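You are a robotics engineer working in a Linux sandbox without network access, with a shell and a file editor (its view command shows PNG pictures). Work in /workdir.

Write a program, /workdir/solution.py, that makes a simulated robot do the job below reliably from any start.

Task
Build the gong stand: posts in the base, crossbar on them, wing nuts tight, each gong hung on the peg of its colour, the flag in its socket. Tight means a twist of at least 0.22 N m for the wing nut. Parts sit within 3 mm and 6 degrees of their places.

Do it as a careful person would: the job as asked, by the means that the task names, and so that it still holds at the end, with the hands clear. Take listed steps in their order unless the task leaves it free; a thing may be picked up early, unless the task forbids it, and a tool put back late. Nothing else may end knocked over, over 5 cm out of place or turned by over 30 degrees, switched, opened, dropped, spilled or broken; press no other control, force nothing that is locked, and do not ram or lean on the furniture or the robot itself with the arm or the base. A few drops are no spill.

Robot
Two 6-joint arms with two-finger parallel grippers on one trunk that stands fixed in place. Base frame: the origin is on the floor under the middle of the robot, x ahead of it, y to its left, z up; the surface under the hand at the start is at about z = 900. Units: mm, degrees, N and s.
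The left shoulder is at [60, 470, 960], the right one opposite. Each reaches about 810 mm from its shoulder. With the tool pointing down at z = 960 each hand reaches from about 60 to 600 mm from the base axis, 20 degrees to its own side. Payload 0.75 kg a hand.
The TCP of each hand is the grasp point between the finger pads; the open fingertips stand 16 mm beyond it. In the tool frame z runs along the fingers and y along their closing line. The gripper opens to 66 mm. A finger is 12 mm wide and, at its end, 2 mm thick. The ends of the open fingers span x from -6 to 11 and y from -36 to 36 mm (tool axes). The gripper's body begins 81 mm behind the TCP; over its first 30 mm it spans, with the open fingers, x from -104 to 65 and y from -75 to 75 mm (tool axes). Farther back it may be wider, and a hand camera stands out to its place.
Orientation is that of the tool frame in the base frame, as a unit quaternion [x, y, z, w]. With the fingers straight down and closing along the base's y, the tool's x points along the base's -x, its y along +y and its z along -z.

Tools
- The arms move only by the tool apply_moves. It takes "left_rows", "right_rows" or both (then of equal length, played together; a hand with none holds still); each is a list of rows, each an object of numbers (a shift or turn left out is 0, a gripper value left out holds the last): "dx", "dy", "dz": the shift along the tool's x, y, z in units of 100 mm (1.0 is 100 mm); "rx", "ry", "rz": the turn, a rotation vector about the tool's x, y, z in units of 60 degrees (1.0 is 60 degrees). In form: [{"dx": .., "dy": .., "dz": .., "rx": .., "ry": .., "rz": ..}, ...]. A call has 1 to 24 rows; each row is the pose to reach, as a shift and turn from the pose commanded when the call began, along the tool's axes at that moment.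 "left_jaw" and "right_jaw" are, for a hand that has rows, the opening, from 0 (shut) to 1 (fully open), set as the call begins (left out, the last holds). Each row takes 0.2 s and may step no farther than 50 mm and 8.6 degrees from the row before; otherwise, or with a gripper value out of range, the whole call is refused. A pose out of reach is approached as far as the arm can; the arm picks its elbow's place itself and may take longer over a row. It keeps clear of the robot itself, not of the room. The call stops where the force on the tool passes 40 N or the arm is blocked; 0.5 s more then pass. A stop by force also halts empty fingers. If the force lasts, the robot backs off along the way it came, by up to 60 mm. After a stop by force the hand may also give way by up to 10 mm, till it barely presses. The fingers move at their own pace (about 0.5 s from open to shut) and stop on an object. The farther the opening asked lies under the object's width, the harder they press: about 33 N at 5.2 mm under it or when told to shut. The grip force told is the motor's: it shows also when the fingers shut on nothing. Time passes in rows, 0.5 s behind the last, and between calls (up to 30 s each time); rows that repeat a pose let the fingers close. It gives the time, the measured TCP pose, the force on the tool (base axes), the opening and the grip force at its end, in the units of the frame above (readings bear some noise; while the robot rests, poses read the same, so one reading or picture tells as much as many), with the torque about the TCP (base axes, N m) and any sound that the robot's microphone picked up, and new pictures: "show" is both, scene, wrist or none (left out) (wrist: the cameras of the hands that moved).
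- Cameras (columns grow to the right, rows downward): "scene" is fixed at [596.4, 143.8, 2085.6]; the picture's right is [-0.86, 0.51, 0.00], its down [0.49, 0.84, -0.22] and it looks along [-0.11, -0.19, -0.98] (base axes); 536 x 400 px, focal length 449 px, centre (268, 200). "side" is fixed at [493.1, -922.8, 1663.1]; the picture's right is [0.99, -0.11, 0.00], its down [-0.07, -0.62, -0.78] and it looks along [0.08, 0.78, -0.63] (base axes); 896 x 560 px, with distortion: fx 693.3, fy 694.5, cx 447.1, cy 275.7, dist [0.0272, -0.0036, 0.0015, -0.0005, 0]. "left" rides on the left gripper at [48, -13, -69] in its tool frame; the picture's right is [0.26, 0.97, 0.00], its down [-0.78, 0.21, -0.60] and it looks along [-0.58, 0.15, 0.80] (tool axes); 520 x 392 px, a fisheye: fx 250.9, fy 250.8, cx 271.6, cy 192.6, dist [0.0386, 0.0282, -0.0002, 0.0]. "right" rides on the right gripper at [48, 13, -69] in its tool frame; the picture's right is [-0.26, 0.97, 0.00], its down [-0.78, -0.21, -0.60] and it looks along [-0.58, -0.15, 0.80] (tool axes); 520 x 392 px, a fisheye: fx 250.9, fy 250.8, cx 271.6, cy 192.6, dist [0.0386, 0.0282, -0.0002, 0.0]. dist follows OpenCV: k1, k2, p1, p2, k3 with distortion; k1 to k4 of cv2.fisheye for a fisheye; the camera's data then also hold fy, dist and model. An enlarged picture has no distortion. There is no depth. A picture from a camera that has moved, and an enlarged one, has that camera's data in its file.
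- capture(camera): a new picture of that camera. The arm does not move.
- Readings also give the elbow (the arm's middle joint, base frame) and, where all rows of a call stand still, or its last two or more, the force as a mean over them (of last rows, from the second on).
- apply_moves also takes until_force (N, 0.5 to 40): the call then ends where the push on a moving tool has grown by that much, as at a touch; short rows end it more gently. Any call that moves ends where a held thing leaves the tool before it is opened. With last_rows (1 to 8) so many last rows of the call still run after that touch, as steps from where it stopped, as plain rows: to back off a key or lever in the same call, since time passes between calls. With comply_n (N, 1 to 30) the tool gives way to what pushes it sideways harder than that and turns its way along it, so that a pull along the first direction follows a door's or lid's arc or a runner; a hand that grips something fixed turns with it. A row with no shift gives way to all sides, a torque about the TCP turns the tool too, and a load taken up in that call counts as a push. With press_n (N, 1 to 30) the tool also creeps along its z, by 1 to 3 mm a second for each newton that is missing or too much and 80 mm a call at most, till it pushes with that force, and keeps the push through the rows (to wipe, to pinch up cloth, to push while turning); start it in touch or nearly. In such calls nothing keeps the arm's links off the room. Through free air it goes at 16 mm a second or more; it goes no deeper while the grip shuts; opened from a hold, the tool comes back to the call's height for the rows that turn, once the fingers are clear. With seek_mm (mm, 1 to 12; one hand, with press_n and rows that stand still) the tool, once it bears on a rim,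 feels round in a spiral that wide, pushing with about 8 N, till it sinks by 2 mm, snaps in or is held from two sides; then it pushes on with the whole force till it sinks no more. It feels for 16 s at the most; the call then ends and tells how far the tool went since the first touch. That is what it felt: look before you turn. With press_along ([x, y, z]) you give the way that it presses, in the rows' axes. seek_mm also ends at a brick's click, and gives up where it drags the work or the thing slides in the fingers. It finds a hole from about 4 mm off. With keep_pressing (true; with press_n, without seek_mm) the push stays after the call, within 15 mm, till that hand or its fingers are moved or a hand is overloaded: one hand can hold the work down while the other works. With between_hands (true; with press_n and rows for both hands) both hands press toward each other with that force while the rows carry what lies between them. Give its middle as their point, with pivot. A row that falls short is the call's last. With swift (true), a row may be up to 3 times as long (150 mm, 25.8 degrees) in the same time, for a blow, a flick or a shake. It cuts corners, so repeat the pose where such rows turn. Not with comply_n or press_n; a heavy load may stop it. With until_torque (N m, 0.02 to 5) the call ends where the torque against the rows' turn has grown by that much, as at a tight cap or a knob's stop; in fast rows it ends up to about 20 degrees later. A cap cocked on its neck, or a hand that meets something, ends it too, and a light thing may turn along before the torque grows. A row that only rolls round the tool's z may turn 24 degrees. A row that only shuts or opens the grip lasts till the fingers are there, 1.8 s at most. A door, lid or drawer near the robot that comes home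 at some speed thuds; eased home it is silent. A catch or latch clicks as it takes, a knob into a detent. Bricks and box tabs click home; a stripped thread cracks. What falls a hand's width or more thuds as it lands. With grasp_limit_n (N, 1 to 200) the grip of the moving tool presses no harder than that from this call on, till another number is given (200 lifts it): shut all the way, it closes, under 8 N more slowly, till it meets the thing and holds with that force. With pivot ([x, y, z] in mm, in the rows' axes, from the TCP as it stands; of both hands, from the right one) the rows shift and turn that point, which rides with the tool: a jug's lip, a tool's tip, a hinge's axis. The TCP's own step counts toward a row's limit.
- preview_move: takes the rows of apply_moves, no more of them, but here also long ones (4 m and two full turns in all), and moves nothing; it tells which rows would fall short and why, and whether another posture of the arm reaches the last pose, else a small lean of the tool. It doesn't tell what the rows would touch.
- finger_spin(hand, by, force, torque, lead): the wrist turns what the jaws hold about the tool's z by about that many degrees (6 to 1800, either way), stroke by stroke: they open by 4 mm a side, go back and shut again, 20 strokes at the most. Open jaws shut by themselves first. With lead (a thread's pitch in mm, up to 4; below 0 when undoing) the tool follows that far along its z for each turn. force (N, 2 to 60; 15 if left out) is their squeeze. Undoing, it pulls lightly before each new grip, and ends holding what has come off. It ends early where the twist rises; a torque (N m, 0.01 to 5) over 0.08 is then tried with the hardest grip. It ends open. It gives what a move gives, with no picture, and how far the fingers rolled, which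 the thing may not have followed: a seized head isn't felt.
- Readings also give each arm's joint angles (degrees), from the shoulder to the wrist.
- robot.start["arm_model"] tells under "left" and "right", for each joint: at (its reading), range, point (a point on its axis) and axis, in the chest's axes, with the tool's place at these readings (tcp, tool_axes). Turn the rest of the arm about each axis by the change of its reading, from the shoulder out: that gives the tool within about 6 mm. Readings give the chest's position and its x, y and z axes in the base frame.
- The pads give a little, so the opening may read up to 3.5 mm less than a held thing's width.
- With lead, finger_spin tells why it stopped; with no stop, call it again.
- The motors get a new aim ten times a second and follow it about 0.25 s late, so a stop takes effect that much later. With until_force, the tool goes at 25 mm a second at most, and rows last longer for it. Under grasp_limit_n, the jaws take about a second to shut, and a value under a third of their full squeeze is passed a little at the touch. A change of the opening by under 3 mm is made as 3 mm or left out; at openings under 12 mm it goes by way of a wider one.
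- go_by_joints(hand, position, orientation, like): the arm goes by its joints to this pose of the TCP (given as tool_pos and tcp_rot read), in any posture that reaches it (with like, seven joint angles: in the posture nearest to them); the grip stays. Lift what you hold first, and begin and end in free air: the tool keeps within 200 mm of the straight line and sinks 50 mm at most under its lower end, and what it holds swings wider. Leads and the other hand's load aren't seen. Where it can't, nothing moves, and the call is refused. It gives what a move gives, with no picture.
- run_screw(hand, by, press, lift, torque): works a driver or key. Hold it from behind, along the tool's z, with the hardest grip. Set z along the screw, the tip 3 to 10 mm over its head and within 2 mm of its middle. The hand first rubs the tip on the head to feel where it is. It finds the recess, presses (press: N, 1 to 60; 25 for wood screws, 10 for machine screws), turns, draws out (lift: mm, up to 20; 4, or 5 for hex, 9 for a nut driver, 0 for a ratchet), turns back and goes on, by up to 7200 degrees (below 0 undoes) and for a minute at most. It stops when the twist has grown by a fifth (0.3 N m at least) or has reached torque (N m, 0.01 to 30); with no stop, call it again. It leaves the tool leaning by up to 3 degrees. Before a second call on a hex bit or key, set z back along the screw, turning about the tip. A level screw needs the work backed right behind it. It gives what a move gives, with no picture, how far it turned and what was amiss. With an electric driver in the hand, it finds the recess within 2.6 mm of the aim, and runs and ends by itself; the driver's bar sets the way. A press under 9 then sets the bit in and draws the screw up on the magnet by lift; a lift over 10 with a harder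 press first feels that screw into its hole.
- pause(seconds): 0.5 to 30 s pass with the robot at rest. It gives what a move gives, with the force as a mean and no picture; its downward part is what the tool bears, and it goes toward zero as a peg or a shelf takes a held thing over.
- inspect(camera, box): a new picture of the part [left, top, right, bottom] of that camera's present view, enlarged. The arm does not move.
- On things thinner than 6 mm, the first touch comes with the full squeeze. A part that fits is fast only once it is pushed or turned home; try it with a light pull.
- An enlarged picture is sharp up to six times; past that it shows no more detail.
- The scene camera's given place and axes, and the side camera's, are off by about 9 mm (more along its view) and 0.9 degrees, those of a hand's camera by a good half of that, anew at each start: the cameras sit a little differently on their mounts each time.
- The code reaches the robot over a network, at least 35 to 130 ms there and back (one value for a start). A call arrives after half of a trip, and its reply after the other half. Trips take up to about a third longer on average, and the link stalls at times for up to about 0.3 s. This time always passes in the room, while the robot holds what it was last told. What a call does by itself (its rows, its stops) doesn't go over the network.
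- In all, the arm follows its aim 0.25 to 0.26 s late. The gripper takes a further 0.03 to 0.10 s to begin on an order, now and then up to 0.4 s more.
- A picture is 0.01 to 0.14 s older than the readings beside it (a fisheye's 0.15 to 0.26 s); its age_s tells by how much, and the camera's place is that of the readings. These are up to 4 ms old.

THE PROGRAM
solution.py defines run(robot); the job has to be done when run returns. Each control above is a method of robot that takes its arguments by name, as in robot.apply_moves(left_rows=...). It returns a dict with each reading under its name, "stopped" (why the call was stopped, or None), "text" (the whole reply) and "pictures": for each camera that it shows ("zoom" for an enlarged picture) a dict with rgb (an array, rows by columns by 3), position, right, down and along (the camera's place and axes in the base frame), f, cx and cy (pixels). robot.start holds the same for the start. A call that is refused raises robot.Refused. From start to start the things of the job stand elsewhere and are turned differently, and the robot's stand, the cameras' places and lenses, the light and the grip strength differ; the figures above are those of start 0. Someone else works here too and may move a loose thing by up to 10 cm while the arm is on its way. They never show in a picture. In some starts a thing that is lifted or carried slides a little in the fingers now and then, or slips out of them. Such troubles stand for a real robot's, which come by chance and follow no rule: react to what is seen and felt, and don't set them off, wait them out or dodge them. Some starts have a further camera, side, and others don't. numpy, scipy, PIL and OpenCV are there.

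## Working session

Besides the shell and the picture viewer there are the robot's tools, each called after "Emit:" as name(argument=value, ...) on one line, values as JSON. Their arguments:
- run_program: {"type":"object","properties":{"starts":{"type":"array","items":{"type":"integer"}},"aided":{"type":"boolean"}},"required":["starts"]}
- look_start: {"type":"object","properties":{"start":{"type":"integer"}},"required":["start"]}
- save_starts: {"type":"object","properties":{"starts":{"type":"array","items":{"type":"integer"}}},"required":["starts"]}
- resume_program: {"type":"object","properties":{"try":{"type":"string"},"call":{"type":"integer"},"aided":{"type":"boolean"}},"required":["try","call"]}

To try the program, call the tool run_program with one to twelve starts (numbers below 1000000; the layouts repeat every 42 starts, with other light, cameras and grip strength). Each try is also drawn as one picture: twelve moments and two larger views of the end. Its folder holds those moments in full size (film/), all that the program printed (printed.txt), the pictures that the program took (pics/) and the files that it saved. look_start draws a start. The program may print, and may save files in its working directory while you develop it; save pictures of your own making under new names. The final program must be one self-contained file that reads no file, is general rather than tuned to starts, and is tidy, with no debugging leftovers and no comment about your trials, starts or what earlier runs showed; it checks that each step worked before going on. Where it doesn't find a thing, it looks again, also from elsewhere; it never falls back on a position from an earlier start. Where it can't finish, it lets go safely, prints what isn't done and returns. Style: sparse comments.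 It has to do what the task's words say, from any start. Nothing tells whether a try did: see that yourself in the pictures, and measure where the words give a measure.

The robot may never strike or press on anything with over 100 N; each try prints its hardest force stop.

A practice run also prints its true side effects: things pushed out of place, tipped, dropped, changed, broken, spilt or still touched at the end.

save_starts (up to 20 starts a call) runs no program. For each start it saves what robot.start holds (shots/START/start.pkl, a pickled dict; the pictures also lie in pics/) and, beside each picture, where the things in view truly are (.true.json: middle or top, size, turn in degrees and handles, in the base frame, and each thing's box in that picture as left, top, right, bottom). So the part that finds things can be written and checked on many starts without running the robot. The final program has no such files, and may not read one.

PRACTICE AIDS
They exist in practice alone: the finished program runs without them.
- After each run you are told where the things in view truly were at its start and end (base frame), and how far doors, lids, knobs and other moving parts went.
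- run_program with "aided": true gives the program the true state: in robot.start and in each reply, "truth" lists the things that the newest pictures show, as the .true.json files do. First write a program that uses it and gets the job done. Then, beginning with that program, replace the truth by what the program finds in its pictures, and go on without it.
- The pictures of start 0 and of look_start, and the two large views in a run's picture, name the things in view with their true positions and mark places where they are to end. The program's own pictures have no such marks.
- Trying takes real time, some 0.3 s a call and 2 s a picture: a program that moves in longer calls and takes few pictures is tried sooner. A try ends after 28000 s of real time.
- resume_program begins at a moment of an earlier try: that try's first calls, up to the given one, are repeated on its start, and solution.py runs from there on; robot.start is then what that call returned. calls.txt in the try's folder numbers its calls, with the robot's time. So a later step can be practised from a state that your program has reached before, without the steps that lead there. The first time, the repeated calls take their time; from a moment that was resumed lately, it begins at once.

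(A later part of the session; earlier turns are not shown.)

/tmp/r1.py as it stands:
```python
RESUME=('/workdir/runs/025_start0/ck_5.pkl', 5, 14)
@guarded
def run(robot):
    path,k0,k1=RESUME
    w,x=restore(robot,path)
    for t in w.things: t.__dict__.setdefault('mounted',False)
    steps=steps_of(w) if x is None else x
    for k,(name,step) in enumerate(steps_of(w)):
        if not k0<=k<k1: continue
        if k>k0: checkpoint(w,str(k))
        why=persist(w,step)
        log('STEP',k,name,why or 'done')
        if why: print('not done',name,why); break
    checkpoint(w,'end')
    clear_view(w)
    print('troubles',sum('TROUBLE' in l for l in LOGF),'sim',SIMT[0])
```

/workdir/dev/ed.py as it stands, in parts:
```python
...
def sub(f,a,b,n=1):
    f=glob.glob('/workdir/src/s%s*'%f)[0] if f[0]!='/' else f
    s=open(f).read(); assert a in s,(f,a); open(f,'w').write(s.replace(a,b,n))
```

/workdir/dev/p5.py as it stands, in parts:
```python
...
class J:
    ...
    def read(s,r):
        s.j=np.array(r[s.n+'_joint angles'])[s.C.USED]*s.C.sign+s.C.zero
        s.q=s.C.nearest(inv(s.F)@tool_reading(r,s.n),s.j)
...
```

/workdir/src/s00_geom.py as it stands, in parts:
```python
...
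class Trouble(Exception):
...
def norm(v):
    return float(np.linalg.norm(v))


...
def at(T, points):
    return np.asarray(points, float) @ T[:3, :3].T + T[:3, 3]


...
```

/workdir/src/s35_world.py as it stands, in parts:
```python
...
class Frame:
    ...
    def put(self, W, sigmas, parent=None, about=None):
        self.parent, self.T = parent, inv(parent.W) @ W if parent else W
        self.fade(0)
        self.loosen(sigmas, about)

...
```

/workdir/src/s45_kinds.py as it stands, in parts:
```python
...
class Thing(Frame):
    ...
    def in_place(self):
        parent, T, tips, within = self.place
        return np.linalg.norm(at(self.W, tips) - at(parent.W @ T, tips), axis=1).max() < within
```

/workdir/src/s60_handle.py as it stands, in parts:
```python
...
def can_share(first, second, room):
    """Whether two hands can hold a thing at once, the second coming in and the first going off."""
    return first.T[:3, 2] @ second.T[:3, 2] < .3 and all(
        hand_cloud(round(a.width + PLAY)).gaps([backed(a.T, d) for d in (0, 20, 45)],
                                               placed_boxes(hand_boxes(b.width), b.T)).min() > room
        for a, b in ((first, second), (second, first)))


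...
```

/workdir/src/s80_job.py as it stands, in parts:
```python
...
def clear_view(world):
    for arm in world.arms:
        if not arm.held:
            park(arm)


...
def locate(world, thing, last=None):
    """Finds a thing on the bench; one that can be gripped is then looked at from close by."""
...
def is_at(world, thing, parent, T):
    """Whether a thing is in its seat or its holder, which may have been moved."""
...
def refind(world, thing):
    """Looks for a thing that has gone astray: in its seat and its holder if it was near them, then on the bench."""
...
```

```bash
cd /workdir; cat dev/h.py dev/m1.py dev/build.py; grep -n -i -E "slip|lost|trouble|nowhere" runs/037_start67/log.txt | head -20
```

```text
# ---- dev harness
import resource, pickle, io, time, sys, glob, traceback
np.set_printoptions(precision=2,suppress=True,linewidth=200)
T0=time.time(); LOGF=[]
def log(*a):
    LOGF.append('[%d %.0f/%.0f] '%(NCALL[0],SIMT[0],time.time()-T0)+' '.join(str(np.round(x,2)) if isinstance(x,(np.ndarray,float)) else str(x) for x in a))
    open('log.txt','a').write(LOGF[-1]+'\n')
NCALL=[0]; SIMT=[0]; TRUTH={}
class Counting:
    def __init__(s,r): s.r=r; s.start=r.start; s.Refused=r.Refused
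    def __getattr__(s,n):
        def f(**k):
            r=getattr(s.r,n)(**k); NCALL[0]+=1
            if r.get('stopped'): log('STOP',n,r['stopped'])
            if 'sound' in r or 'ound' in r.get('text',''): log('SOUND',r.get('sound'),[l for l in r['text'].split('\n') if 'ound' in l])
            if 't' in r: SIMT[0]=r['t']
            if r.get('truth'): TRUTH['last']=r['truth']
            return r
        return f
NPIC=[0]
def _note(self,view,camera,thing,placed,others,fit):
    NPIC[0]+=1; name=getattr(thing,'name','fingers').replace(' ','_')
    im=view.rgb[:,:,::-1].astype(np.uint8)
    for d,col in((np.zeros(6),(0,0,255)),(fit.d,(0,255,0))):
        for p in fit.outline(view,d).uv[::1 if col[1] else 2]: cv2.circle(im,tuple(int(x*16) for x in p),10,col,-1,cv2.LINE_AA,4)
    ids={id(t.kind.shape):i for i,t in enumerate(self.things)}; ids.update({id(FINGERS[1]):'f1',id(FINGERS[-1]):'f-1',id(HAND_SHAPE):'h',id(FOREARM_SHAPE):'a',id(OWN_HAND_SHAPE):'o'})
    pickle.dump(dict(call=NCALL[0],camera=camera,name=name,T=view.T,focal=view.focal,centre=view.centre,dist=view.dist,placed=[(ids[id(a)],b) for a,b in placed],others=[(ids[id(a)],b) for a,b in others],cov=fit.root@fit.root.T,pivot=fit.pivot,d=fit.d,q=fit.quality,sup=fit.support,sum=int(view.rgb.sum())),open('fits.pkl','ab'))
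    cv2.putText(im,'%.2f'%fit.quality,(4,30),0,.5,(0,255,255),1)
    cv2.imwrite('f%04d_%s_%s.jpg'%(NCALL[0],camera,name),im,[1,75])
    log('  fit',camera,name,'q %.2f sup %d'%(fit.quality,fit.support),fit.d.round(1),'sd',np.sqrt(np.diag(fit.root@fit.root.T)).round(1))
World.note=_note
class _P(pickle.Pickler):
    def persistent_id(s,o):
        if isinstance(o,Counting): return ('robot',)
        if isinstance(o,Kind): return ('kind',s.kinds[id(o)])
        if isinstance(o,type) and globals().get(o.__name__) is o and o.__module__==World.__module__: return ('cls',o.__name__)
    def reducer_override(s,o):
        if type(o).__module__==World.__module__ and not isinstance(o,(type,tuple)) and hasattr(o,'__dict__') and not callable(o):
            return object.__new__,(type(o),),o.__dict__
        if isinstance(o,(Grip,Hold,Place,Step)): return type(o),tuple(o)
        return NotImplemented
def checkpoint(w,tag,extra=None):
    f=open('ck_%s.pkl'%tag,'wb'); p=_P(f); p.kinds={id(t.kind):i for i,t in enumerate(w.things)}
    for v in w.whole.values(): v.maps={}
    p.dump((w,NCALL[0],extra)); f.close(); log('CHECKPOINT',tag,'call',NCALL[0],'rss',resource.getrusage(0).ru_maxrss//1000)
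def restore(robot,path):
    class Rb: start=pickle.load(open('/workdir/shots/0/start.pkl','rb'))
    kinds=[t.kind for t in World(Rb).things]
    class U(pickle.Unpickler):
        def persistent_load(s,i): return robot if i[0]=='robot' else kinds[i[1]] if i[0]=='kind' else globals()[i[1]]
    w,NCALL[0],extra=U(open(path,'rb')).load(); return w,extra
GONG_SLOT=dict(white=(0,-38),yellow=(58,38),orange=(-58,38),red=(-58,-38),green=(0,38),blue=(58,-38))
def from_truth(w,T):
    g=lambda n:[t for t in T if t['name']==n]
    def put(th,t,z=900,sg=(2,2,.1,.05,.05,1.5)):
        R=rot(Z,t['yaw']); c=np.array(t['centre'])-R@th.kind.centre; c[2]=z
        th.put(pose(c,R),sg); th.found=True
    b=dict(g('gong stand base')[0]); b['yaw']=b['yaw']%180-180; put(w.base,b); put(w.bar,g('crossbar')[0])
    ps=g('square post'); fl=g('wind flag')[0]; ps.sort(key=lambda t:-norm(np.subtract(t['centre'],fl['centre'])))
    put(w.post_holder,ps[1])
    t=g('white gong')[0]; put(w.gong_holder,dict(yaw=t['yaw'],centre=t['centre']+rot(Z,t['yaw'])@(0,38,0)))
    for p,x in zip(w.posts,(-50,0)): p.put(w.post_holder.W@pose((x,0,5)),(.5,.5,.2,.7,.7,1.5),w.post_holder); p.found=True
    w.flag.put(w.post_holder.W@pose((50,0,4.7)),(.4,.4,.3,2,2,4),w.post_holder); w.flag.found=True
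    for c,th in w.gongs.items(): th.put(w.gong_holder.W@pose((*GONG_SLOT[c],5)),(.5,.3,.2,1,.3,.7),w.gong_holder); th.found=True
    for n,t in zip(w.nuts,g('wing nut')):
        W=pose((*t['centre'][:2],908.5),rot(Z,t['yaw'])@rot(X,90))@pose((0,0,-11.5)); n.put(W,(2,.1,2,1,3,6)); n.found=True
    w.front=w.bar.centre[0]-30
def guarded(f):
    def run(robot):
        try: f(Counting(robot))
        except Exception: log(traceback.format_exc()); print(traceback.format_exc()[-900:])
        print('calls',NCALL[0],'real %.0f'%(time.time()-T0))
    return run
def snap(w,tag,points,cam='side',margin=30):
    p=w.robot.start['pictures'].get(cam) if 'pictures' in w.robot.start else None
    v=w.whole[cam]; uv=v.pixels(np.reshape(points,(-1,3))); c=uv.mean(0); h=np.ptp(uv,axis=0).max()/2+margin*v.scale(np.reshape(points,(-1,3))[0])
    b=np.clip([c[0]-h*1.6,c[1]-h,c[0]+h*1.6,c[1]+h],0,[v.width,v.height]*2)
    r=w.robot.inspect(camera=cam,box=b.tolist()); cv2.imwrite('s%04d_%s.jpg'%(NCALL[0],tag),r['pictures']['zoom']['rgb'][:,:,::-1])
def tr(name):
    return [(t['centre'],t['yaw']) for t in TRUTH.get('last',[]) if name in t['name']]
_send=Arm.send
def _send2(self,aims,jaw=None,**how):
    r=_send(self,aims,jaw,**how)
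    open('moves.txt','a').write(' '.join(map(str,[NCALL[0],self.side,*self.aim.round(3),*self.q.round(3),*self.wrench,*self.way.round(2),*self.bias.round(3),self.width]))+'\n')
    return r
Arm.send=_send2

def _report(self,t):
    tb=traceback.extract_tb(t.__traceback__); log('TROUBLE',type(t).__name__,t,'<'.join(f.name for f in tb[:0:-1] if f.name!='g'), '' if isinstance(t,Trouble) else 'BUG '+''.join(traceback.format_tb(t.__traceback__)[-3:]))
World.report=_report
def _wrap(name,owner=None):
    f=getattr(owner,name) if owner else globals()[name]
    def g(*a,**k):
        t=time.time(); r=f(*a,**k)
        if name=='plan': log('plan %.1fs'%(time.time()-t),a[1].name,*[(h.arm.name,round(float(h.cost),1),h.grip.T[:3,2].round(1),h.grip.T[:3,3].round()) for h in r or ()])
        elif owner is Seat: log('seat',name,a[1:] if name=='hover' else '',a[0].misses().ravel().round(1),a[0].arm.wrench[:3],'doubt %.1f'%max(a[0].doubts(),key=COST)[0])
        elif name=='pull_tight': log(name,*r,a[0].width,a[0].wrench)
        elif name=='close_on': log('closed',a[0].name,a[1].name,a[0].width,a[2].width)
        else: log(name,'%.1fs'%(time.time()-t),*[getattr(x,'name','') for x in a],r,*[x.centre.round() for x in a if isinstance(x,Thing)])
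        return r
    setattr(owner,name,g) if owner else globals().__setitem__(name,g)
for _n in ('plan','close_on','pass_to','put_down','shed','pull_tight','refind','draw_near','locate','calibrate','second_look','is_at','look_over'): _wrap(_n)
_rake=rake
def rake(w,t):
    log('RAKE',t.name,t.centre.round()); _rake(w,t)
for _n in ('hover','touched','release','watch','probe'): _wrap(_n,Seat)

_tv=top_view
def top_view(w,c):
    v=_tv(w,c); cv2.imwrite('top%04d.jpg'%NCALL[0],v.rgb[:,:,::-1]); pickle.dump(dict(rgb=v.rgb,f=v.focal[0],position=v.T[:3,3],cx=v.centre[0]+.5,cy=v.centre[1]+.5,right=X,down=-Y,along=-Z),open('top%04d.pkl'%NCALL[0],'wb')); return v

_attempt=attempt; STAGES=[]; NATT=[0]; CKTAG=['']
def attempt(w,step,trouble,afresh):
    k=[s for st in STAGES for s in st].index(step) if STAGES else -1
    if trouble is None and w.robot: checkpoint(w,CKTAG[0]+str(k),ORDER)
    log('STEP',k,step.name); return _attempt(w,step,trouble,afresh)
_stages=stages_of; ORDER=[]
def stages_of(w):
    st=_stages(w)
    if not ORDER: ORDER[:]=[w.things.index(s.thing) for s in st[2]]
    elif ORDER!=[w.things.index(s.thing) for s in st[2]]:
        n=[w.things[i] for i in ORDER]; P=functools.partial
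        st[2]=[s._replace(thing=a,do=P(start_nut,w,a,p)) for s,a,p in zip(st[2],n,w.posts)]; st[3]=[s._replace(thing=a,do=P(tighten,w,a,p)) for s,a,p in zip(st[3],n,w.posts)]
    STAGES[:]=st
    log(*[(th.name,th.centre[:2].round().tolist()) for th in w.things],w.pegs); return st
DROPPED=collections.Counter(); DROPS={}; DR=np.random.default_rng(); _send3=Arm.send; DROPAT=[None]
def _send4(self,aims,jaw=None,**how):
    key=self.held and self.held.name.split()[-1]
    if key and DROPS.get(key,0)>DROPPED[id(self.held)] and jaw is None and not self.world.other(self).held and len(aims)>4 and DR.random()<(.55 if len(aims)>11 else .22):
        DROPPED[id(self.held)]+=1; n=DR.integers(1,len(aims)); _send3(self,aims[:n],**how); log('FORCED DROP',self.held.name,self.held.centre.round())
        held,self.held=self.held,None; _send3(self,[self.aim]*3,self.width+5); _send3(self,[self.aim]*3,0); self.held=held; aims=[self.aim]
    return _send3(self,aims,jaw,**how)
Arm.send=_send4
_find=Survey.find
def _find2(s,thing,last=None):
    t=time.time(); r=_find(s,thing,last); log('find',s.camera,thing.name,r,thing.centre.round(),thing.W[2,:3].round(1),'%.0fs'%(time.time()-t)); return r
Survey.find=_find2
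def summary(): print('troubles',list(collections.Counter(l.split('TROUBLE ')[1][:44] for l in LOGF if 'TROUBLE' in l).items())[:6],'sim',SIMT[0])

_bp=best_pose; WORLD=[None]
def best_pose(clues,table):
    t=time.time(); q,W=_bp(clues,table); ims=[]
    for c in clues:
        v=c.whole; k=300/max(v.width,v.height); im=cv2.resize(v.rgb,None,fx=k,fy=k,interpolation=cv2.INTER_CUBIC)[:,:,::-1].copy()
        for p in Outline(v,[(c.kind.shape,W)],c.screens,c.spot).uv: cv2.circle(im,tuple(int(x*16) for x in (p+.5)*k),10,(0,255,0),-1,cv2.LINE_AA,4)
        ims.append(cv2.copyMakeBorder(im[:300,:300],0,300-min(len(im),300),0,300-min(im.shape[1],300),0))
    im=np.hstack(ims); cv2.putText(im,'%.2f'%q,(4,20),0,.6,(0,255,255),2); cv2.imwrite('h%04d.jpg'%NCALL[0],im)
    if WORLD[0]:
        w=WORLD[0]; ids={id(t.kind.shape):i for i,t in enumerate(w.things)}; ids.update({id(FINGERS[1]):'f1',id(FINGERS[-1]):'f-1',id(HAND_SHAPE):'h',id(FOREARM_SHAPE):'a',id(OWN_HAND_SHAPE):'o'})
        pickle.dump([dict(rgb=c.whole.rgb.copy(),T=c.whole.T,focal=c.whole.focal,centre=c.whole.centre,spot=c.spot,kind=ids[id(c.kind.shape)],screens=[(ids[id(a)],b) for a,b in c.screens],q=q,W=W) for c in clues],open('h%04d.pkl'%NCALL[0],'wb'))
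    log('HUNT %.2f %.0fs'%(q,time.time()-t),clues[0].spot.round(),at(W,clues[0].kind.centre).round(),W[2,:3].round(1)); return q,W
_spots=Survey.clues
def _spots2(s,thing,last,tried):
    r=_spots(s,thing,last,tried); WORLD[0]=s.world; log('spots',s.camera,thing.name,last.round(),[x.spot.round().tolist() for x in r[:4]]); return r
Survey.clues=_spots2
_run=run
@guarded
def run(robot):
    _run(robot); summary()
import sys,glob
# usage: build.py [extra files...]  -> solution.py
src=[open(f).read().strip('\n') for f in sorted(glob.glob('/workdir/src/s*.py'))+sys.argv[1:]]
open('/workdir/solution.py','w').write('\n\n\n'.join(src)+'\n')
287:[289 558/660] TROUBLE Slipped the wing nut slipped from the right hand review<send<_send2<_send4<play<line<probe<start_nut<attempt<attempt 
290:[291 566/672] TROUBLE Slipped the wing nut slipped from the right hand review<send<_send2<_send4<play<follow<travel<go<shed<attempt<attempt 
321:[414 1004/1301] TROUBLE Trouble the wing nut is nowhere to be seen locate<refind<attempt<attempt 
444:[621 1526/1875] TROUBLE Trouble the wing nut is nowhere to be seen locate<refind<attempt<attempt 
472:[726 1904/2291] TROUBLE Trouble the wing nut is nowhere to be seen locate<refind<attempt<attempt 
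506:[865 2368/2763] TROUBLE Trouble the wing nut is nowhere to be seen locate<refind<attempt<attempt 
534:[982 2750/3151] TROUBLE Trouble the wing nut is nowhere to be seen locate<refind<attempt<attempt 
561:[1089 3095/3492] TROUBLE Trouble the wing nut is nowhere to be seen locate<refind<attempt<attempt 
595:[1228 3539/3934] TROUBLE Trouble the wing nut is nowhere to be seen locate<refind<attempt<attempt 
```

```bash
cd /workdir; cp -r src src_bak_037; cd dev; cat > /tmp/e1.py <<'EOF'
from ed import sub
sub('60','''    """Empties a hand whose hold can't be trusted, low over a free spot if something is still in it."""
    world, thing = arm.world, arm.held
    if arm.width > 2:
''','''    """Empties a hand whose hold can't be trusted; a thing that is still in it and not in its seat goes to a free spot."""
    world, thing = arm.world, arm.held
    if arm.width > 2 and not (thing.place and thing.in_place()):
''')
sub('60','''    passable, room = kind.size > 50, 2 if holder else 3.5
''','''    passable, room = kind.size > 50, 3.5 + 2 * thing.fumbled
    first_room = room - 1.5 * bool(holder)
''')
sub('60','''can_share(a.grip, b.grip, room) and meeting''','''can_share(a.grip, b.grip, first_room) and meeting''')
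sub('60','''can_share(a.grip, grip, room) and can_share(grip, b.grip, 3.5)''','''can_share(a.grip, grip, first_room) and can_share(grip, b.grip, room)''')
sub('60','''    except Lost:
        raise Trouble("the %s hand missed''','''    except Lost:
        thing.fumbled += 1
        raise Trouble("the %s hand missed''')
sub('45','''        self.home = self.place = None
''','''        self.home, self.place, self.fumbled = None, None, 0
''')
sub('80','''def refind(world, thing):
    """Looks for a thing that has gone astray: in its seat and its holder if it was near them, then on the bench."""
    clear_view(world)
    pinned = world.bar.mounted if thing in world.posts else thing is world.bar and any(nut.mounted for nut in world.nuts)
    for parent, T in (haunt[:2] for haunt in (thing.place, thing.home) if haunt):
        if norm((at(parent.W @ T, thing.kind.centre) - thing.centre)[:2]) < 50 and is_at(world, thing, parent, T):
            thing.mounted = pinned or bool(thing.place) and thing.in_place()
            return
    if pinned:
        thing.put(thing.place.parent.W @ thing.place.T, (1, 1, .5, 1, 1, 1), thing.place.parent)
        thing.found = True
    else:
        locate(world, thing, thing.centre)
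''','''def refind(world, thing):
    """Looks for a thing that has gone astray: in its seat and its holder, first if it was near them, and on the bench."""
    def is_in(wanted):
        for parent, T in (haunt[:2] for haunt in (thing.place, thing.home) if haunt):
            if wanted(norm((at(parent.W @ T, thing.kind.centre) - last)[:2])) and is_at(world, thing, parent, T):
                thing.mounted = pinned or bool(thing.place) and thing.in_place()
                return True
        return False

    clear_view(world)
    last = thing.centre
    pinned = world.bar.mounted if thing in world.posts else thing is world.bar and any(nut.mounted for nut in world.nuts)
    if is_in(lambda distance: distance < 50):
        return
    if pinned:
        thing.put(thing.place.parent.W @ thing.place.T, (1, 1, .5, 1, 1, 1), thing.place.parent)
        thing.found = True
    elif not locate(world, thing, thing.centre) and not is_in(lambda distance: distance >= 50):
        raise Unseen(thing)
''')
EOF
grep -n "class Trouble" -A28 ../src/s*.py | cut -d- -f3- | head -50; grep -n "locate(" ../src/*.py; cat ed.py
```

```text
../src/s00_geom.py:21:class Trouble(Exception):
    pass


class NoWay(Trouble):
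    pass


class Lost(Trouble):
    def __init__(self, thing):
        super().__init__("the %s is not where it was thought to be" % thing.name)
        self.thing = thing


class Slipped(Trouble):
    def __init__(self, arm):
        super().__init__("the %s slipped from the %s hand" % (arm.held.name, arm.name))
        self.arm = arm


# ---------------------------------------------------------------- geometry

def unit(v):
    v = np.asarray(v, float)
    return v / np.maximum(np.linalg.norm(v, axis=-1, keepdims=True), 1e-9)


def norm(v):
    return float(np.linalg.norm(v))
../src/s80_job.py:77:def locate(world, thing, last=None):
../src/s80_job.py:103:        locate(world, carrier, carrier.centre)
../src/s80_job.py:124:        locate(world, thing, thing.centre)
../src/s80_job.py:153:            locate(world, thing)
import glob
def sub(f,a,b,n=1):
    f=glob.glob('/workdir/src/s%s*'%f)[0] if f[0]!='/' else f
    s=open(f).read(); assert a in s,(f,a); open(f,'w').write(s.replace(a,b,n))
```

```bash
cd /workdir/dev; python3 - <<'EOF'
s=open('/tmp/e1.py').read()
s=s.replace('''        thing.found = True
    elif not locate(world, thing, thing.centre) and not is_in(lambda distance: distance >= 50):
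        raise Unseen(thing)
''','''        thing.found = True
        return
    try:
        locate(world, thing, thing.centre)
    except Trouble:
        if not is_in(lambda distance: distance >= 50):
            raise
''')
open('/tmp/e1.py','w').write(s)
EOF
PYTHONPATH=. python3 /tmp/e1.py && python3 build.py h.py m1.py && cd .. && python3 -c "import solution" && echo ok; cat dev/res.py dev/r1.py; grep -n CHECKPOINT runs/037_start67/log.txt; sed -n 275,292p runs/037_start67/log.txt | cut -c1-200
```

```text
ok
import sys,glob,os
# usage: res.py run tag k1 [drops dict]
run,tag,k1=sys.argv[1:4]
p=glob.glob('/workdir/runs/%s*/ck_%s.pkl'%(run,tag))[0]
open('/tmp/r1.py','w').write(open('/workdir/dev/r1.py').read().replace('%r',repr((p,int(k1),eval(sys.argv[4]) if len(sys.argv)>4 else {})),1))
os.system('cd /workdir/dev; python3 build.py h.py /tmp/r1.py')
print(os.path.basename(os.path.dirname(p)),[l for l in open(os.path.dirname(p)+'/log.txt') if 'CHECKPOINT '+tag+' ' in l])
RESUME=%r
@guarded
def run(robot):
    path,k1,drops=RESUME
    w,x=restore(robot,path); ORDER[:]=x; DROPS.update(drops); CKTAG[0]='r'
    st=stages_of(w); keep=[s for g in st for s in g][:k1]
    if k1<14: globals()['look_over']=lambda w:None
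    try: build(w,[[s for s in g if s in keep] for g in st])
    except Trouble as t: print('gave up',t)
    checkpoint(w,'end',ORDER); withdraw(w); summary()
110:[74 197/228] CHECKPOINT 0 call 74 rss 384
151:[126 288/335] CHECKPOINT 1 call 126 rss 384
186:[168 344/400] CHECKPOINT 2 call 168 rss 384
256:[250 463/541] CHECKPOINT 3 call 250 rss 384
416:[507 1149/1463] CHECKPOINT 3 call 507 rss 562
[280 549/644]   fit right wing_nut q 0.70 sup 58 [-0.2 -0.1  0.2 -0.6  0.4 -0.1] sd [1.1 1.  1.  1.3 1.3 1.3]
[281 549/646]   fit left crossbar q 0.60 sup 99 [ 0.2 -0.7  0.8 -0.1  0.8  0. ] sd [1.  1.2 1.  1.  1.1 1. ]
[281 549/646]   fit left post q 0.68 sup 41 [-0.1  0.6  0.6  0.3  0.1  0.1] sd [1.  1.2 1.  1.  1.  1.1]
[281 549/646]   fit left wing_nut q 0.76 sup 39 [ 0.  -0.2  0.5 -0.6 -1.5  1. ] sd [1.  1.2 1.  1.3 1.3 1.3]
[285 554/652] seat hover (8.5,) [0.3 0.1 8.6] [ 0.3  0.4 -0.7] doubt 0.3
[287 556/655]   fit right crossbar q 0.69 sup 29 [ 1.  -0.4 -1.5 -0.7  0.2 -0.3] sd [1.6 1.3 1.2 1.  2.1 1.1]
[287 556/655]   fit right post q 0.91 sup 21 [-0.7 -0.1  0.  -0.2 -0.2  0.3] sd [1.2 1.1 1.1 1.1 1.1 1.2]
[287 556/656]   fit right wing_nut q 0.70 sup 59 [ 0.   0.2  0.  -0.7  1.6  0.9] sd [1.1 1.  1.1 1.4 1.7 1.4]
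[288 556/658]   fit left crossbar q 0.55 sup 50 [ 0.4 -1.   0.1 -0.1 -0.4  0.3] sd [1.1 1.2 1.1 1.  1.5 1. ]
[288 556/658]   fit left post q 0.82 sup 34 [-0.1  0.8  0.1  0.1 -0.   0.4] sd [1.1 1.2 1.  1.1 1.1 1.1]
[288 556/658]   fit left wing_nut q 0.69 sup 35 [-0.6  0.3 -0.8  0.6 -0.2  1.9] sd [1.1 1.2 1.1 1.3 1.5 1.3]
[288 556/658] seat touched  [-0.1  0.3  0.8] [0.3 1.1 0.3] doubt 0.3
[289 558/660] TROUBLE Slipped the wing nut slipped from the right hand review<send<_send2<_send4<play<line<probe<start_nut<attempt<attempt 
[289 558/660] STEP 3 a wing nut on its stud
[291 564/672] STOP apply_moves stopped in row 5 (right hand): the held thing left the tool; the commanded pose is now the measured one
[291 566/672] TROUBLE Slipped the wing nut slipped from the right hand review<send<_send2<_send4<play<follow<travel<go<shed<attempt<attempt 
[291 566/672] STEP 3 a wing nut on its stud
[293 569/674] shed 2.1s right None
```

Emit:
run_program(starts=[67,42,49,50,51,70,71,85])

```text
start 67: the program ran to its end; ended at 1819 s after 1054 calls; force stops 0; side effects: none; picture: runs/038_start67/film.png
truly, at the start (base frame, mm): gong stand base middle [498.0, -81.0, 917.0], turned -95.0 degrees; square post middle [506.0, -360.0, 974.0], turned -121.0 degrees; square post middle [481.0, -402.0, 974.0], turned -121.0 degrees; white gong middle [410.0, 219.0, 942.0], turned -110.0 degrees; yellow gong middle [462.0, 139.0, 940.0], turned -110.0 degrees; orange gong middle [502.0, 248.0, 938.0], turned -110.0 degrees; red gong middle [430.0, 274.0, 936.0], turned -110.0 degrees; green gong middle [482.0, 193.0, 935.0], turned -110.0 degrees; blue gong middle [390.0, 165.0, 933.0], turned -110.0 degrees; crossbar middle [399.0, -152.0, 914.0], turned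 -91.0 degrees; wind flag middle [447.0, -460.0, 942.0], turned -121.0 degrees; wing nut middle [543.0, -270.0, 908.0], turned -102.0 degrees; wing nut middle [581.0, -451.0, 908.0], turned -41.0 degrees; slotted gong holder middle [446.0, 206.0, 908.0], turned -110.0 degrees; post holder middle [481.0, -403.0, 912.0], turned -121.0 degrees; wax tin lid middle [625.0, -220.0, 919.0], turned -90.0 degrees
truly, at the end (base frame, mm): gong stand base middle [453.0, -82.0, 917.0], turned -78.0 degrees; square post middle [424.0, 50.0, 977.0], turned 10.0 degrees; square post middle [482.0, -214.0, 977.0], turned -81.0 degrees; white gong middle [408.0, 12.0, 1003.0], turned -77.0 degrees; yellow gong middle [419.0, -33.0, 1005.0], turned -77.0 degrees; orange gong middle [426.0, -76.0, 1007.0], turned -78.0 degrees; red gong middle [434.0, -115.0, 1009.0], turned -78.0 degrees; green gong middle [443.0, -152.0, 1011.0], turned 102.0 degrees; blue gong middle [450.0, -188.0, 1012.0], turned -78.0 degrees; crossbar middle [440.0, -85.0, 1034.0], turned -78.0 degrees; wind flag middle [456.0, -97.0, 1071.0], turned -77.0 degrees; wing nut middle [424.0, 50.0, 1045.0], turned 115.0 degrees; wing nut middle [482.0, -214.0, 1045.0], turned 173.0 degrees; post holder middle [480.0, -403.0, 912.0], turned -121.0 degrees; empty rifle magazine middle [625.0, 585.0, 927.0], turned -78.0 degrees; hex key middle [625.0, 480.0, 902.0], turned -70.0 degrees
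truly, parts that move: top store unit drawer slides from 0 (shut) to 475 (open) mm: 0 at the start, 0 to 0 on the way, 0 at the end
The gong stand is built.
troubles [('Lost the wing nut is not where it was though', 1)] sim 1819.0
calls 1054 real 2182

start 42: the program ran to its end; ended at 1564 s after 967 calls; force stops 0; side effects: none; picture: runs/038_start42/film.png
truly, at the start (base frame, mm): gong stand base middle [459.0, -84.0, 917.0], turned -94.0 degrees; square post middle [431.0, -331.0, 974.0], turned -71.0 degrees; square post middle [447.0, -378.0, 974.0], turned -71.0 degrees; white gong middle [376.0, 212.0, 942.0], turned -69.0 degrees; yellow gong middle [467.0, 184.0, 940.0], turned -69.0 degrees; orange gong middle [426.0, 293.0, 938.0], turned -69.0 degrees; red gong middle [355.0, 266.0, 936.0], turned -69.0 degrees; green gong middle [447.0, 238.0, 935.0], turned -69.0 degrees; blue gong middle [396.0, 157.0, 933.0], turned -69.0 degrees; crossbar middle [347.0, -89.0, 914.0], turned -81.0 degrees; wind flag middle [469.0, -441.0, 942.0], turned -71.0 degrees; wing nut middle [362.0, -395.0, 908.0], turned -79.0 degrees; wing nut middle [331.0, -284.0, 908.0], turned 41.0 degrees; slotted gong holder middle [411.0, 225.0, 908.0], turned -69.0 degrees; rifle scope middle [625.0, 42.0, 929.0], turned -88.0 degrees; post holder middle [447.0, -378.0, 912.0], turned -71.0 degrees
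truly, at the end (base frame, mm): gong stand base middle [438.0, -80.0, 917.0], turned -87.0 degrees; square post middle [430.0, 55.0, 977.0], turned 91.0 degrees; square post middle [446.0, -215.0, 977.0], turned 1.0 degrees; white gong middle [407.0, 20.0, 1003.0], turned -87.0 degrees; yellow gong middle [410.0, -27.0, 1005.0], turned -86.0 degrees; orange gong middle [412.0, -69.0, 1007.0], turned -86.0 degrees; red gong middle [415.0, -109.0, 1009.0], turned 93.0 degrees; green gong middle [417.0, -147.0, 1011.0], turned 93.0 degrees; blue gong middle [420.0, -184.0, 1012.0], turned -86.0 degrees; crossbar middle [424.0, -81.0, 1034.0], turned -86.0 degrees; wind flag middle [439.0, -95.0, 1071.0], turned -86.0 degrees; wing nut middle [446.0, -215.0, 1045.0], turned 150.0 degrees; wing nut middle [429.0, 55.0, 1045.0], turned 90.0 degrees; post holder middle [447.0, -379.0, 912.0], turned -71.0 degrees; empty rifle magazine middle [575.0, 585.0, 927.0], turned -78.0 degrees; hex key middle [575.0, 480.0, 902.0], turned -70.0 degrees
truly, parts that move: kitchen scale tare button slides from 0 (shut) to 2 (open) mm: -0 at the start, -0 to -0 on the way, -0 at the end
The gong stand is built.
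troubles [] sim 1564.2
calls 967 real 1920

start 49: the program ran to its end; ended at 1997 s after 1156 calls; force stops 0; side effects: none; picture: runs/038_start49/film.png
truly, at the start (base frame, mm): gong stand base middle [541.0, 8.0, 917.0], turned -93.0 degrees; square post middle [530.0, -251.0, 974.0], turned -65.0 degrees; square post middle [552.0, -296.0, 974.0], turned -65.0 degrees; white gong middle [495.0, 313.0, 942.0], turned -95.0 degrees; yellow gong middle [566.0, 248.0, 940.0], turned -95.0 degrees; orange gong middle [576.0, 364.0, 938.0], turned -95.0 degrees; red gong middle [501.0, 370.0, 936.0], turned -95.0 degrees; green gong middle [571.0, 306.0, 935.0], turned -95.0 degrees; blue gong middle [490.0, 255.0, 933.0], turned -95.0 degrees; crossbar middle [452.0, 10.0, 914.0], turned -90.0 degrees; wind flag middle [580.0, -356.0, 942.0], turned -65.0 degrees; wing nut middle [416.0, -195.0, 908.0], turned -168.0 degrees; wing nut middle [392.0, -102.0, 908.0], turned 74.0 degrees; slotted gong holder middle [533.0, 309.0, 908.0], turned -95.0 degrees; post holder middle [552.0, -296.0, 912.0], turned -65.0 degrees; wax tin lid middle [675.0, -120.0, 919.0], turned -90.0 degrees
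truly, at the end (base frame, mm): gong stand base middle [511.0, 7.0, 917.0], turned -92.0 degrees; square post middle [515.0, 142.0, 977.0], turned 176.0 degrees; square post middle [507.0, -128.0, 977.0], turned -4.0 degrees; white gong middle [488.0, 110.0, 1003.0], turned -91.0 degrees; yellow gong middle [488.0, 63.0, 1005.0], turned -92.0 degrees; orange gong middle [486.0, 20.0, 1007.0], turned -91.0 degrees; red gong middle [485.0, -20.0, 1009.0], turned 89.0 degrees; green gong middle [484.0, -58.0, 1011.0], turned -91.0 degrees; blue gong middle [483.0, -95.0, 1012.0], turned 88.0 degrees; crossbar middle [497.0, 8.0, 1034.0], turned -91.0 degrees; wind flag middle [511.0, -8.0, 1071.0], turned -90.0 degrees; wing nut middle [507.0, -128.0, 1045.0], turned 162.0 degrees; wing nut middle [514.0, 142.0, 1045.0], turned 101.0 degrees; slotted gong holder middle [531.0, 310.0, 908.0], turned -95.0 degrees; post holder middle [552.0, -296.0, 912.0], turned -64.0 degrees; hex key middle [675.0, 580.0, 902.0], turned -70.0 degrees
truly, parts that move: top store unit drawer slides from 0 (shut) to 475 (open) mm: 0 at the start, 0 to 0 on the way, 0 at the end
The gong stand is built.
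troubles [('Lost the wing nut is not where it was though', 1), ('Lost the post is not where it was thought to', 1), ('Slipped the red gong slipped from the left h', 2)] sim 1996.9
calls 1156 real 2402

start 50: the program ran to its end; ended at 2226 s after 1233 calls; force stops 0; side effects: none; picture: runs/038_start50/film.png
truly, at the start (base frame, mm): gong stand base middle [424.0, -53.0, 917.0], turned -88.0 degrees; square post middle [412.0, -309.0, 974.0], turned -88.0 degrees; square post middle [413.0, -359.0, 974.0], turned -88.0 degrees; white gong middle [338.0, 289.0, 942.0], turned -110.0 degrees; yellow gong middle [390.0, 209.0, 940.0], turned -110.0 degrees; orange gong middle [429.0, 318.0, 938.0], turned -110.0 degrees; red gong middle [357.0, 344.0, 936.0], turned -110.0 degrees; green gong middle [409.0, 263.0, 935.0], turned -110.0 degrees; blue gong middle [318.0, 234.0, 933.0], turned -110.0 degrees; crossbar middle [299.0, -89.0, 914.0], turned 77.0 degrees; wind flag middle [416.0, -426.0, 942.0], turned -88.0 degrees; wing nut middle [277.0, -283.0, 908.0], turned -66.0 degrees; wing nut middle [481.0, -297.0, 908.0], turned -46.0 degrees; slotted gong holder middle [373.0, 276.0, 908.0], turned -110.0 degrees; wax tin lid middle [525.0, -170.0, 919.0], turned -90.0 degrees; paste wax tin middle [525.0, -170.0, 910.0], turned -90.0 degrees
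truly, at the end (base frame, mm): gong stand base middle [424.0, -53.0, 917.0], turned -88.0 degrees; square post middle [418.0, 82.0, 977.0], turned 0.0 degrees; square post middle [429.0, -188.0, 977.0], turned -91.0 degrees; white gong middle [395.0, 49.0, 1003.0], turned -88.0 degrees; yellow gong middle [398.0, 2.0, 1005.0], turned -88.0 degrees; orange gong middle [399.0, -41.0, 1007.0], turned -88.0 degrees; red gong middle [399.0, -81.0, 1009.0], turned -88.0 degrees; green gong middle [402.0, -119.0, 1011.0], turned 91.0 degrees; blue gong middle [402.0, -156.0, 1012.0], turned 92.0 degrees; crossbar middle [411.0, -52.0, 1034.0], turned -88.0 degrees; wind flag middle [424.0, -67.0, 1071.0], turned -88.0 degrees; wing nut middle [418.0, 82.0, 1045.0], turned 88.0 degrees; wing nut middle [429.0, -188.0, 1045.0], turned 148.0 degrees; post holder middle [413.0, -361.0, 912.0], turned -88.0 degrees; empty rifle magazine middle [525.0, 635.0, 927.0], turned -78.0 degrees; hex key middle [525.0, 530.0, 902.0], turned -70.0 degrees
truly, parts that move: kitchen scale tare button slides from 0 (shut) to 2 (open) mm: -0 at the start, -0 to -0 on the way, -0 at the end; top store unit drawer slides from 0 (shut) to 475 (open) mm: 0 at the start, 0 to 0 on the way, 0 at the end
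The gong stand is built.
troubles [('Slipped the crossbar slipped from the right ', 1), ('Slipped the blue gong slipped from the right', 1), ('Slipped the white gong slipped from the left', 1), ('Slipped the orange gong slipped from the lef', 1), ('Trouble the orange gong is nowhere to be see', 3)] sim 2225.8
calls 1233 real 2638

start 51: the program ran to its end; ended at 3158 s after 1274 calls; force stops 0; side effects: dauber was pushed out of place; picture: runs/038_start51/film.png
truly, at the start (base frame, mm): gong stand base middle [510.0, -7.0, 917.0], turned -90.0 degrees; square post middle [519.0, -201.0, 974.0], turned -90.0 degrees; square post middle [519.0, -251.0, 974.0], turned -90.0 degrees; white gong middle [401.0, 327.0, 942.0], turned -106.0 degrees; yellow gong middle [458.0, 250.0, 940.0], turned -106.0 degrees; orange gong middle [490.0, 362.0, 938.0], turned -106.0 degrees; red gong middle [417.0, 383.0, 936.0], turned -106.0 degrees; green gong middle [474.0, 306.0, 935.0], turned -106.0 degrees; blue gong middle [385.0, 272.0, 933.0], turned -106.0 degrees; crossbar middle [402.0, 37.0, 914.0], turned -97.0 degrees; wind flag middle [518.0, -318.0, 942.0], turned -90.0 degrees; wing nut middle [584.0, -315.0, 908.0], turned -88.0 degrees; wing nut middle [445.0, -264.0, 908.0], turned 84.0 degrees; slotted gong holder middle [437.0, 317.0, 908.0], turned -106.0 degrees; rifle scope middle [675.0, 142.0, 929.0], turned -88.0 degrees
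truly, at the end (base frame, mm): gong stand base middle [528.0, -47.0, 917.0], turned -59.0 degrees; square post middle [533.0, 93.0, 969.0], turned 14.0 degrees; square post middle [595.0, -165.0, 977.0], turned -149.0 degrees; white gong middle [401.0, 327.0, 942.0], turned -106.0 degrees; yellow gong middle [458.0, 250.0, 940.0], turned -106.0 degrees; orange gong middle [490.0, 362.0, 938.0], turned -106.0 degrees; red gong middle [417.0, 383.0, 936.0], turned -106.0 degrees; green gong middle [474.0, 306.0, 935.0], turned -106.0 degrees; blue gong middle [385.0, 272.0, 933.0], turned -106.0 degrees; crossbar middle [546.0, -40.0, 1028.0], turned -75.0 degrees; wind flag middle [542.0, -384.0, 939.0], turned -79.0 degrees; wing nut middle [594.0, -168.0, 1051.0], turned 24.0 degrees; wing nut middle [521.0, 92.0, 1037.0], turned 127.0 degrees; slotted gong holder middle [437.0, 317.0, 908.0], turned -106.0 degrees; hex key middle [625.0, 580.0, 902.0], turned -70.0 degrees; post holder middle [533.0, -316.0, 912.0], turned -85.0 degrees
truly, parts that move: top store unit drawer slides from 0 (shut) to 475 (open) mm: 0 at the start, 0 to 0 on the way, 0 at the end; kitchen scale tare button slides from 0 (shut) to 2 (open) mm: -0 at the start, -0 to -0 on the way, -0 at the end
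Gave up: the wing nut is nowhere to be seen.
Not done: a wing nut on its stud, a wing nut tight, a wing nut tight, the blue gong on its peg, the white gong on its peg, the red gong on its peg, the yellow gong on its peg, the green gong on its peg, the orange gong on its peg, the flag in its socket.
troubles [("NoWay the way is out of the left arm's reach", 1), ('Lost the wing nut is not where it was though', 1), ('Lost the post is not where it was thought to', 2), ('Trouble the base is nowhere to be seen locat', 1), ('Slipped the wing nut slipped from the left h', 1), ('Trouble the wing nut is nowhere to be seen l', 5)] sim 3157.5
calls 1274 real 3886

start 70: the program ran to its end; ended at 1910 s after 1076 calls; force stops 0; side effects: none; picture: runs/038_start70/film.png
truly, at the start (base frame, mm): gong stand base middle [393.0, -39.0, 917.0], turned -86.0 degrees; square post middle [423.0, -242.0, 974.0], turned -85.0 degrees; square post middle [427.0, -292.0, 974.0], turned -85.0 degrees; white gong middle [326.0, 281.0, 942.0], turned -124.0 degrees; yellow gong middle [357.0, 191.0, 940.0], turned -124.0 degrees; orange gong middle [422.0, 287.0, 938.0], turned -124.0 degrees; red gong middle [359.0, 329.0, 936.0], turned -124.0 degrees; green gong middle [389.0, 239.0, 935.0], turned -124.0 degrees; blue gong middle [294.0, 233.0, 933.0], turned -124.0 degrees; crossbar middle [278.0, -64.0, 914.0], turned -89.0 degrees; wind flag middle [433.0, -358.0, 942.0], turned -85.0 degrees; wing nut middle [276.0, -253.0, 908.0], turned -121.0 degrees; wing nut middle [482.0, -406.0, 908.0], turned -1.0 degrees; slotted gong holder middle [358.0, 260.0, 908.0], turned -124.0 degrees; post holder middle [427.0, -292.0, 912.0], turned -85.0 degrees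; wax tin lid middle [525.0, -170.0, 919.0], turned -90.0 degrees
truly, at the end (base frame, mm): gong stand base middle [393.0, -40.0, 917.0], turned -86.0 degrees; square post middle [384.0, 95.0, 977.0], turned 1.0 degrees; square post middle [401.0, -174.0, 977.0], turned -89.0 degrees; white gong middle [361.0, 62.0, 1003.0], turned -86.0 degrees; yellow gong middle [365.0, 15.0, 1005.0], turned -86.0 degrees; orange gong middle [368.0, -28.0, 1007.0], turned -86.0 degrees; red gong middle [371.0, -68.0, 1009.0], turned -86.0 degrees; green gong middle [373.0, -106.0, 1011.0], turned 93.0 degrees; blue gong middle [375.0, -143.0, 1012.0], turned -87.0 degrees; crossbar middle [380.0, -39.0, 1034.0], turned -86.0 degrees; wind flag middle [394.0, -55.0, 1071.0], turned -87.0 degrees; wing nut middle [384.0, 95.0, 1045.0], turned 90.0 degrees; wing nut middle [401.0, -174.0, 1045.0], turned -114.0 degrees; empty rifle magazine middle [525.0, 635.0, 927.0], turned -78.0 degrees; hex key middle [525.0, 530.0, 902.0], turned -70.0 degrees; slotted gong holder middle [357.0, 260.0, 908.0], turned -124.0 degrees
truly, parts that move: top store unit drawer slides from 0 (shut) to 475 (open) mm: 0 at the start, 0 to 0 on the way, 0 at the end
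The gong stand is built.
troubles [('Lost the wing nut is not where it was though', 3), ('Slipped the wing nut slipped from the right ', 1), ('Lost the blue gong is not where it was thoug', 1)] sim 1910.3
calls 1076 real 2379

start 71: the program ran to its end; ended at 1856 s after 1112 calls; force stops 0; side effects: none; picture: runs/038_start71/film.png
truly, at the start (base frame, mm): gong stand base middle [552.0, -85.0, 917.0], turned -81.0 degrees; square post middle [557.0, -297.0, 974.0], turned -117.0 degrees; square post middle [535.0, -342.0, 974.0], turned -117.0 degrees; white gong middle [448.0, 210.0, 942.0], turned -81.0 degrees; yellow gong middle [532.0, 165.0, 940.0], turned -81.0 degrees; orange gong middle [515.0, 279.0, 938.0], turned -81.0 degrees; red gong middle [440.0, 268.0, 936.0], turned -81.0 degrees; green gong middle [524.0, 222.0, 935.0], turned -81.0 degrees; blue gong middle [457.0, 153.0, 933.0], turned -81.0 degrees; crossbar middle [433.0, -72.0, 914.0], turned -91.0 degrees; wind flag middle [505.0, -402.0, 942.0], turned -117.0 degrees; wing nut middle [436.0, -277.0, 908.0], turned -178.0 degrees; wing nut middle [426.0, -367.0, 908.0], turned 26.0 degrees; slotted gong holder middle [486.0, 216.0, 908.0], turned -81.0 degrees
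truly, at the end (base frame, mm): gong stand base middle [485.0, -68.0, 917.0], turned -67.0 degrees; square post middle [431.0, 56.0, 977.0], turned -69.0 degrees; square post middle [539.0, -192.0, 977.0], turned -69.0 degrees; white gong middle [421.0, 15.0, 1003.0], turned -66.0 degrees; yellow gong middle [440.0, -28.0, 1005.0], turned 113.0 degrees; orange gong middle [458.0, -67.0, 1007.0], turned 114.0 degrees; red gong middle [474.0, -104.0, 1009.0], turned 113.0 degrees; green gong middle [489.0, -138.0, 1011.0], turned 113.0 degrees; blue gong middle [503.0, -172.0, 1012.0], turned 113.0 degrees; crossbar middle [473.0, -73.0, 1034.0], turned -66.0 degrees; wind flag middle [491.0, -81.0, 1071.0], turned -66.0 degrees; wing nut middle [431.0, 56.0, 1045.0], turned 113.0 degrees; wing nut middle [539.0, -192.0, 1045.0], turned 79.0 degrees; post holder middle [535.0, -341.0, 912.0], turned -116.0 degrees; empty rifle magazine middle [675.0, 585.0, 927.0], turned -78.0 degrees
truly, parts that move: kitchen scale tare button slides from 0 (shut) to 2 (open) mm: -0 at the start, -0 to -0 on the way, -0 at the end; top store unit drawer slides from 0 (shut) to 475 (open) mm: 0 at the start, 0 to 0 on the way, 0 at the end
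The gong stand is built.
troubles [('Slipped the crossbar slipped from the right ', 1), ('Lost the wing nut is not where it was though', 1)] sim 1855.8
calls 1112 real 2193

start 85: the program ran to its end; ended at 1555 s after 942 calls; force stops 0; side effects: none; picture: runs/038_start85/film.png
truly, at the start (base frame, mm): gong stand base middle [411.0, -41.0, 917.0], turned -95.0 degrees; square post middle [458.0, -310.0, 974.0], turned -105.0 degrees; square post middle [445.0, -358.0, 974.0], turned -105.0 degrees; white gong middle [304.0, 236.0, 942.0], turned -91.0 degrees; yellow gong middle [379.0, 177.0, 940.0], turned -91.0 degrees; orange gong middle [382.0, 292.0, 938.0], turned -91.0 degrees; red gong middle [306.0, 294.0, 936.0], turned -91.0 degrees; green gong middle [380.0, 235.0, 935.0], turned -91.0 degrees; blue gong middle [303.0, 179.0, 933.0], turned -91.0 degrees; crossbar middle [290.0, -39.0, 914.0], turned -87.0 degrees; wind flag middle [428.0, -423.0, 942.0], turned -105.0 degrees; wing nut middle [315.0, -316.0, 908.0], turned 150.0 degrees; wing nut middle [340.0, -406.0, 908.0], turned -143.0 degrees; slotted gong holder middle [342.0, 236.0, 908.0], turned -91.0 degrees; wax tin lid middle [525.0, -170.0, 919.0], turned -90.0 degrees; rifle scope middle [575.0, 92.0, 929.0], turned -88.0 degrees
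truly, at the end (base frame, mm): gong stand base middle [411.0, -41.0, 917.0], turned -95.0 degrees; square post middle [423.0, 94.0, 977.0], turned -8.0 degrees; square post middle [398.0, -175.0, 977.0], turned -98.0 degrees; white gong middle [396.0, 64.0, 1003.0], turned -96.0 degrees; yellow gong middle [391.0, 17.0, 1005.0], turned -95.0 degrees; orange gong middle [387.0, -26.0, 1007.0], turned -95.0 degrees; red gong middle [385.0, -66.0, 1009.0], turned -95.0 degrees; green gong middle [379.0, -103.0, 1011.0], turned 84.0 degrees; blue gong middle [376.0, -140.0, 1012.0], turned 84.0 degrees; crossbar middle [398.0, -39.0, 1034.0], turned -95.0 degrees; wind flag middle [409.0, -55.0, 1071.0], turned -96.0 degrees; wing nut middle [423.0, 94.0, 1045.0], turned 82.0 degrees; wing nut middle [398.0, -175.0, 1045.0], turned 156.0 degrees; empty rifle magazine middle [525.0, 635.0, 927.0], turned -78.0 degrees; hex key middle [525.0, 530.0, 902.0], turned -70.0 degrees; post holder middle [445.0, -357.0, 912.0], turned -105.0 degrees
The gong stand is built.
troubles [] sim 1555.4
calls 942 real 1943
```

```bash
cd /workdir; grep -n -E "TROUBLE|STEP|STOP|SOUND|draw_near|is_at|refind" runs/038_start51/log.txt | cut -c1-220 | head -50
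```

```text
102:[74 179/182] STEP 0 a post in the base
131:[118 249/259] STEP 1 a post in the base
172:[170 325/344] STEP 2 the crossbar on the posts
241:[246 426/473] STEP 3 a wing nut on its stud
284:[291 508/573] STEP 4 a wing nut on its stud
323:[322 565/651] STEP 5 a wing nut tight
361:[452 798/932] STOP apply_moves stopped in row 20 (left hand): the torque grew by the amount asked; the commanded pose is now the measured one
362:[470 822/959] TROUBLE NoWay the way is out of the left arm's reach path_through<line<pull_tight<tighten<attempt<attempt 
363:[470 822/959] STEP 5 a wing nut tight
388:[480 839/982] TROUBLE Lost the wing nut is not where it was thought to be see<tighten<attempt<attempt 
389:[480 839/982] STEP 5 a wing nut tight
408:[503 870/1012] is_at 19.0s  wing nut post  False [ 492.  132. 1041.] [489. 132. 977.]
417:[530 915/1059] refind 77.0s  wing nut None [ 488.  131. 1044.]
419:[530 915/1059] STEP 3 a wing nut on its stud
451:[551 962/1128] TROUBLE Lost the post is not where it was thought to be look<enter<start_nut<attempt<attempt 
452:[551 962/1128] STEP 3 a wing nut on its stud
466:[584 1040/1299] TROUBLE Trouble the base is nowhere to be seen locate<is_at<is_in<refind<attempt<attempt 
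467:[584 1040/1299] STEP 3 a wing nut on its stud
494:[591 1061/1341] TROUBLE Lost the post is not where it was thought to be look<enter<start_nut<attempt<attempt 
495:[591 1061/1341] STEP 3 a wing nut on its stud
496:[592 1061/1347] STOP apply_moves stopped in row 11 (left hand): the held thing left the tool; the commanded pose is now the measured one
497:[592 1067/1347] TROUBLE Slipped the wing nut slipped from the left hand review<send<_send2<_send4<play<follow<travel<go<shed<attempt<attempt 
498:[592 1067/1347] STEP 3 a wing nut on its stud
531:[715 1455/1919] is_at 1.2s  wing nut post  False [ 443.   24. 1077.] [486. 132. 979.]
532:[715 1455/1919] TROUBLE Trouble the wing nut is nowhere to be seen locate<refind<attempt<attempt 
533:[715 1455/1919] STEP 3 a wing nut on its stud
569:[852 1862/2421] is_at 4.0s  wing nut post  False [ 443.   24. 1077.] [486. 132. 979.]
570:[852 1862/2421] TROUBLE Trouble the wing nut is nowhere to be seen locate<refind<attempt<attempt 
571:[852 1862/2421] STEP 3 a wing nut on its stud
607:[998 2360/3089] is_at 3.5s  wing nut post  False [ 443.   24. 1077.] [486. 132. 979.]
608:[998 2360/3089] TROUBLE Trouble the wing nut is nowhere to be seen locate<refind<attempt<attempt 
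609:[998 2360/3089] STEP 3 a wing nut on its stud
642:[1134 2729/3476] is_at 3.3s  wing nut post  False [ 443.   24. 1077.] [486. 132. 979.]
643:[1134 2729/3476] TROUBLE Trouble the wing nut is nowhere to be seen locate<refind<attempt<attempt 
644:[1134 2729/3476] STEP 3 a wing nut on its stud
681:[1269 3136/3872] is_at 9.3s  wing nut post  False [ 443.   24. 1077.] [477. 131. 979.]
682:[1269 3136/3872] TROUBLE Trouble the wing nut is nowhere to be seen locate<refind<attempt<attempt 
```

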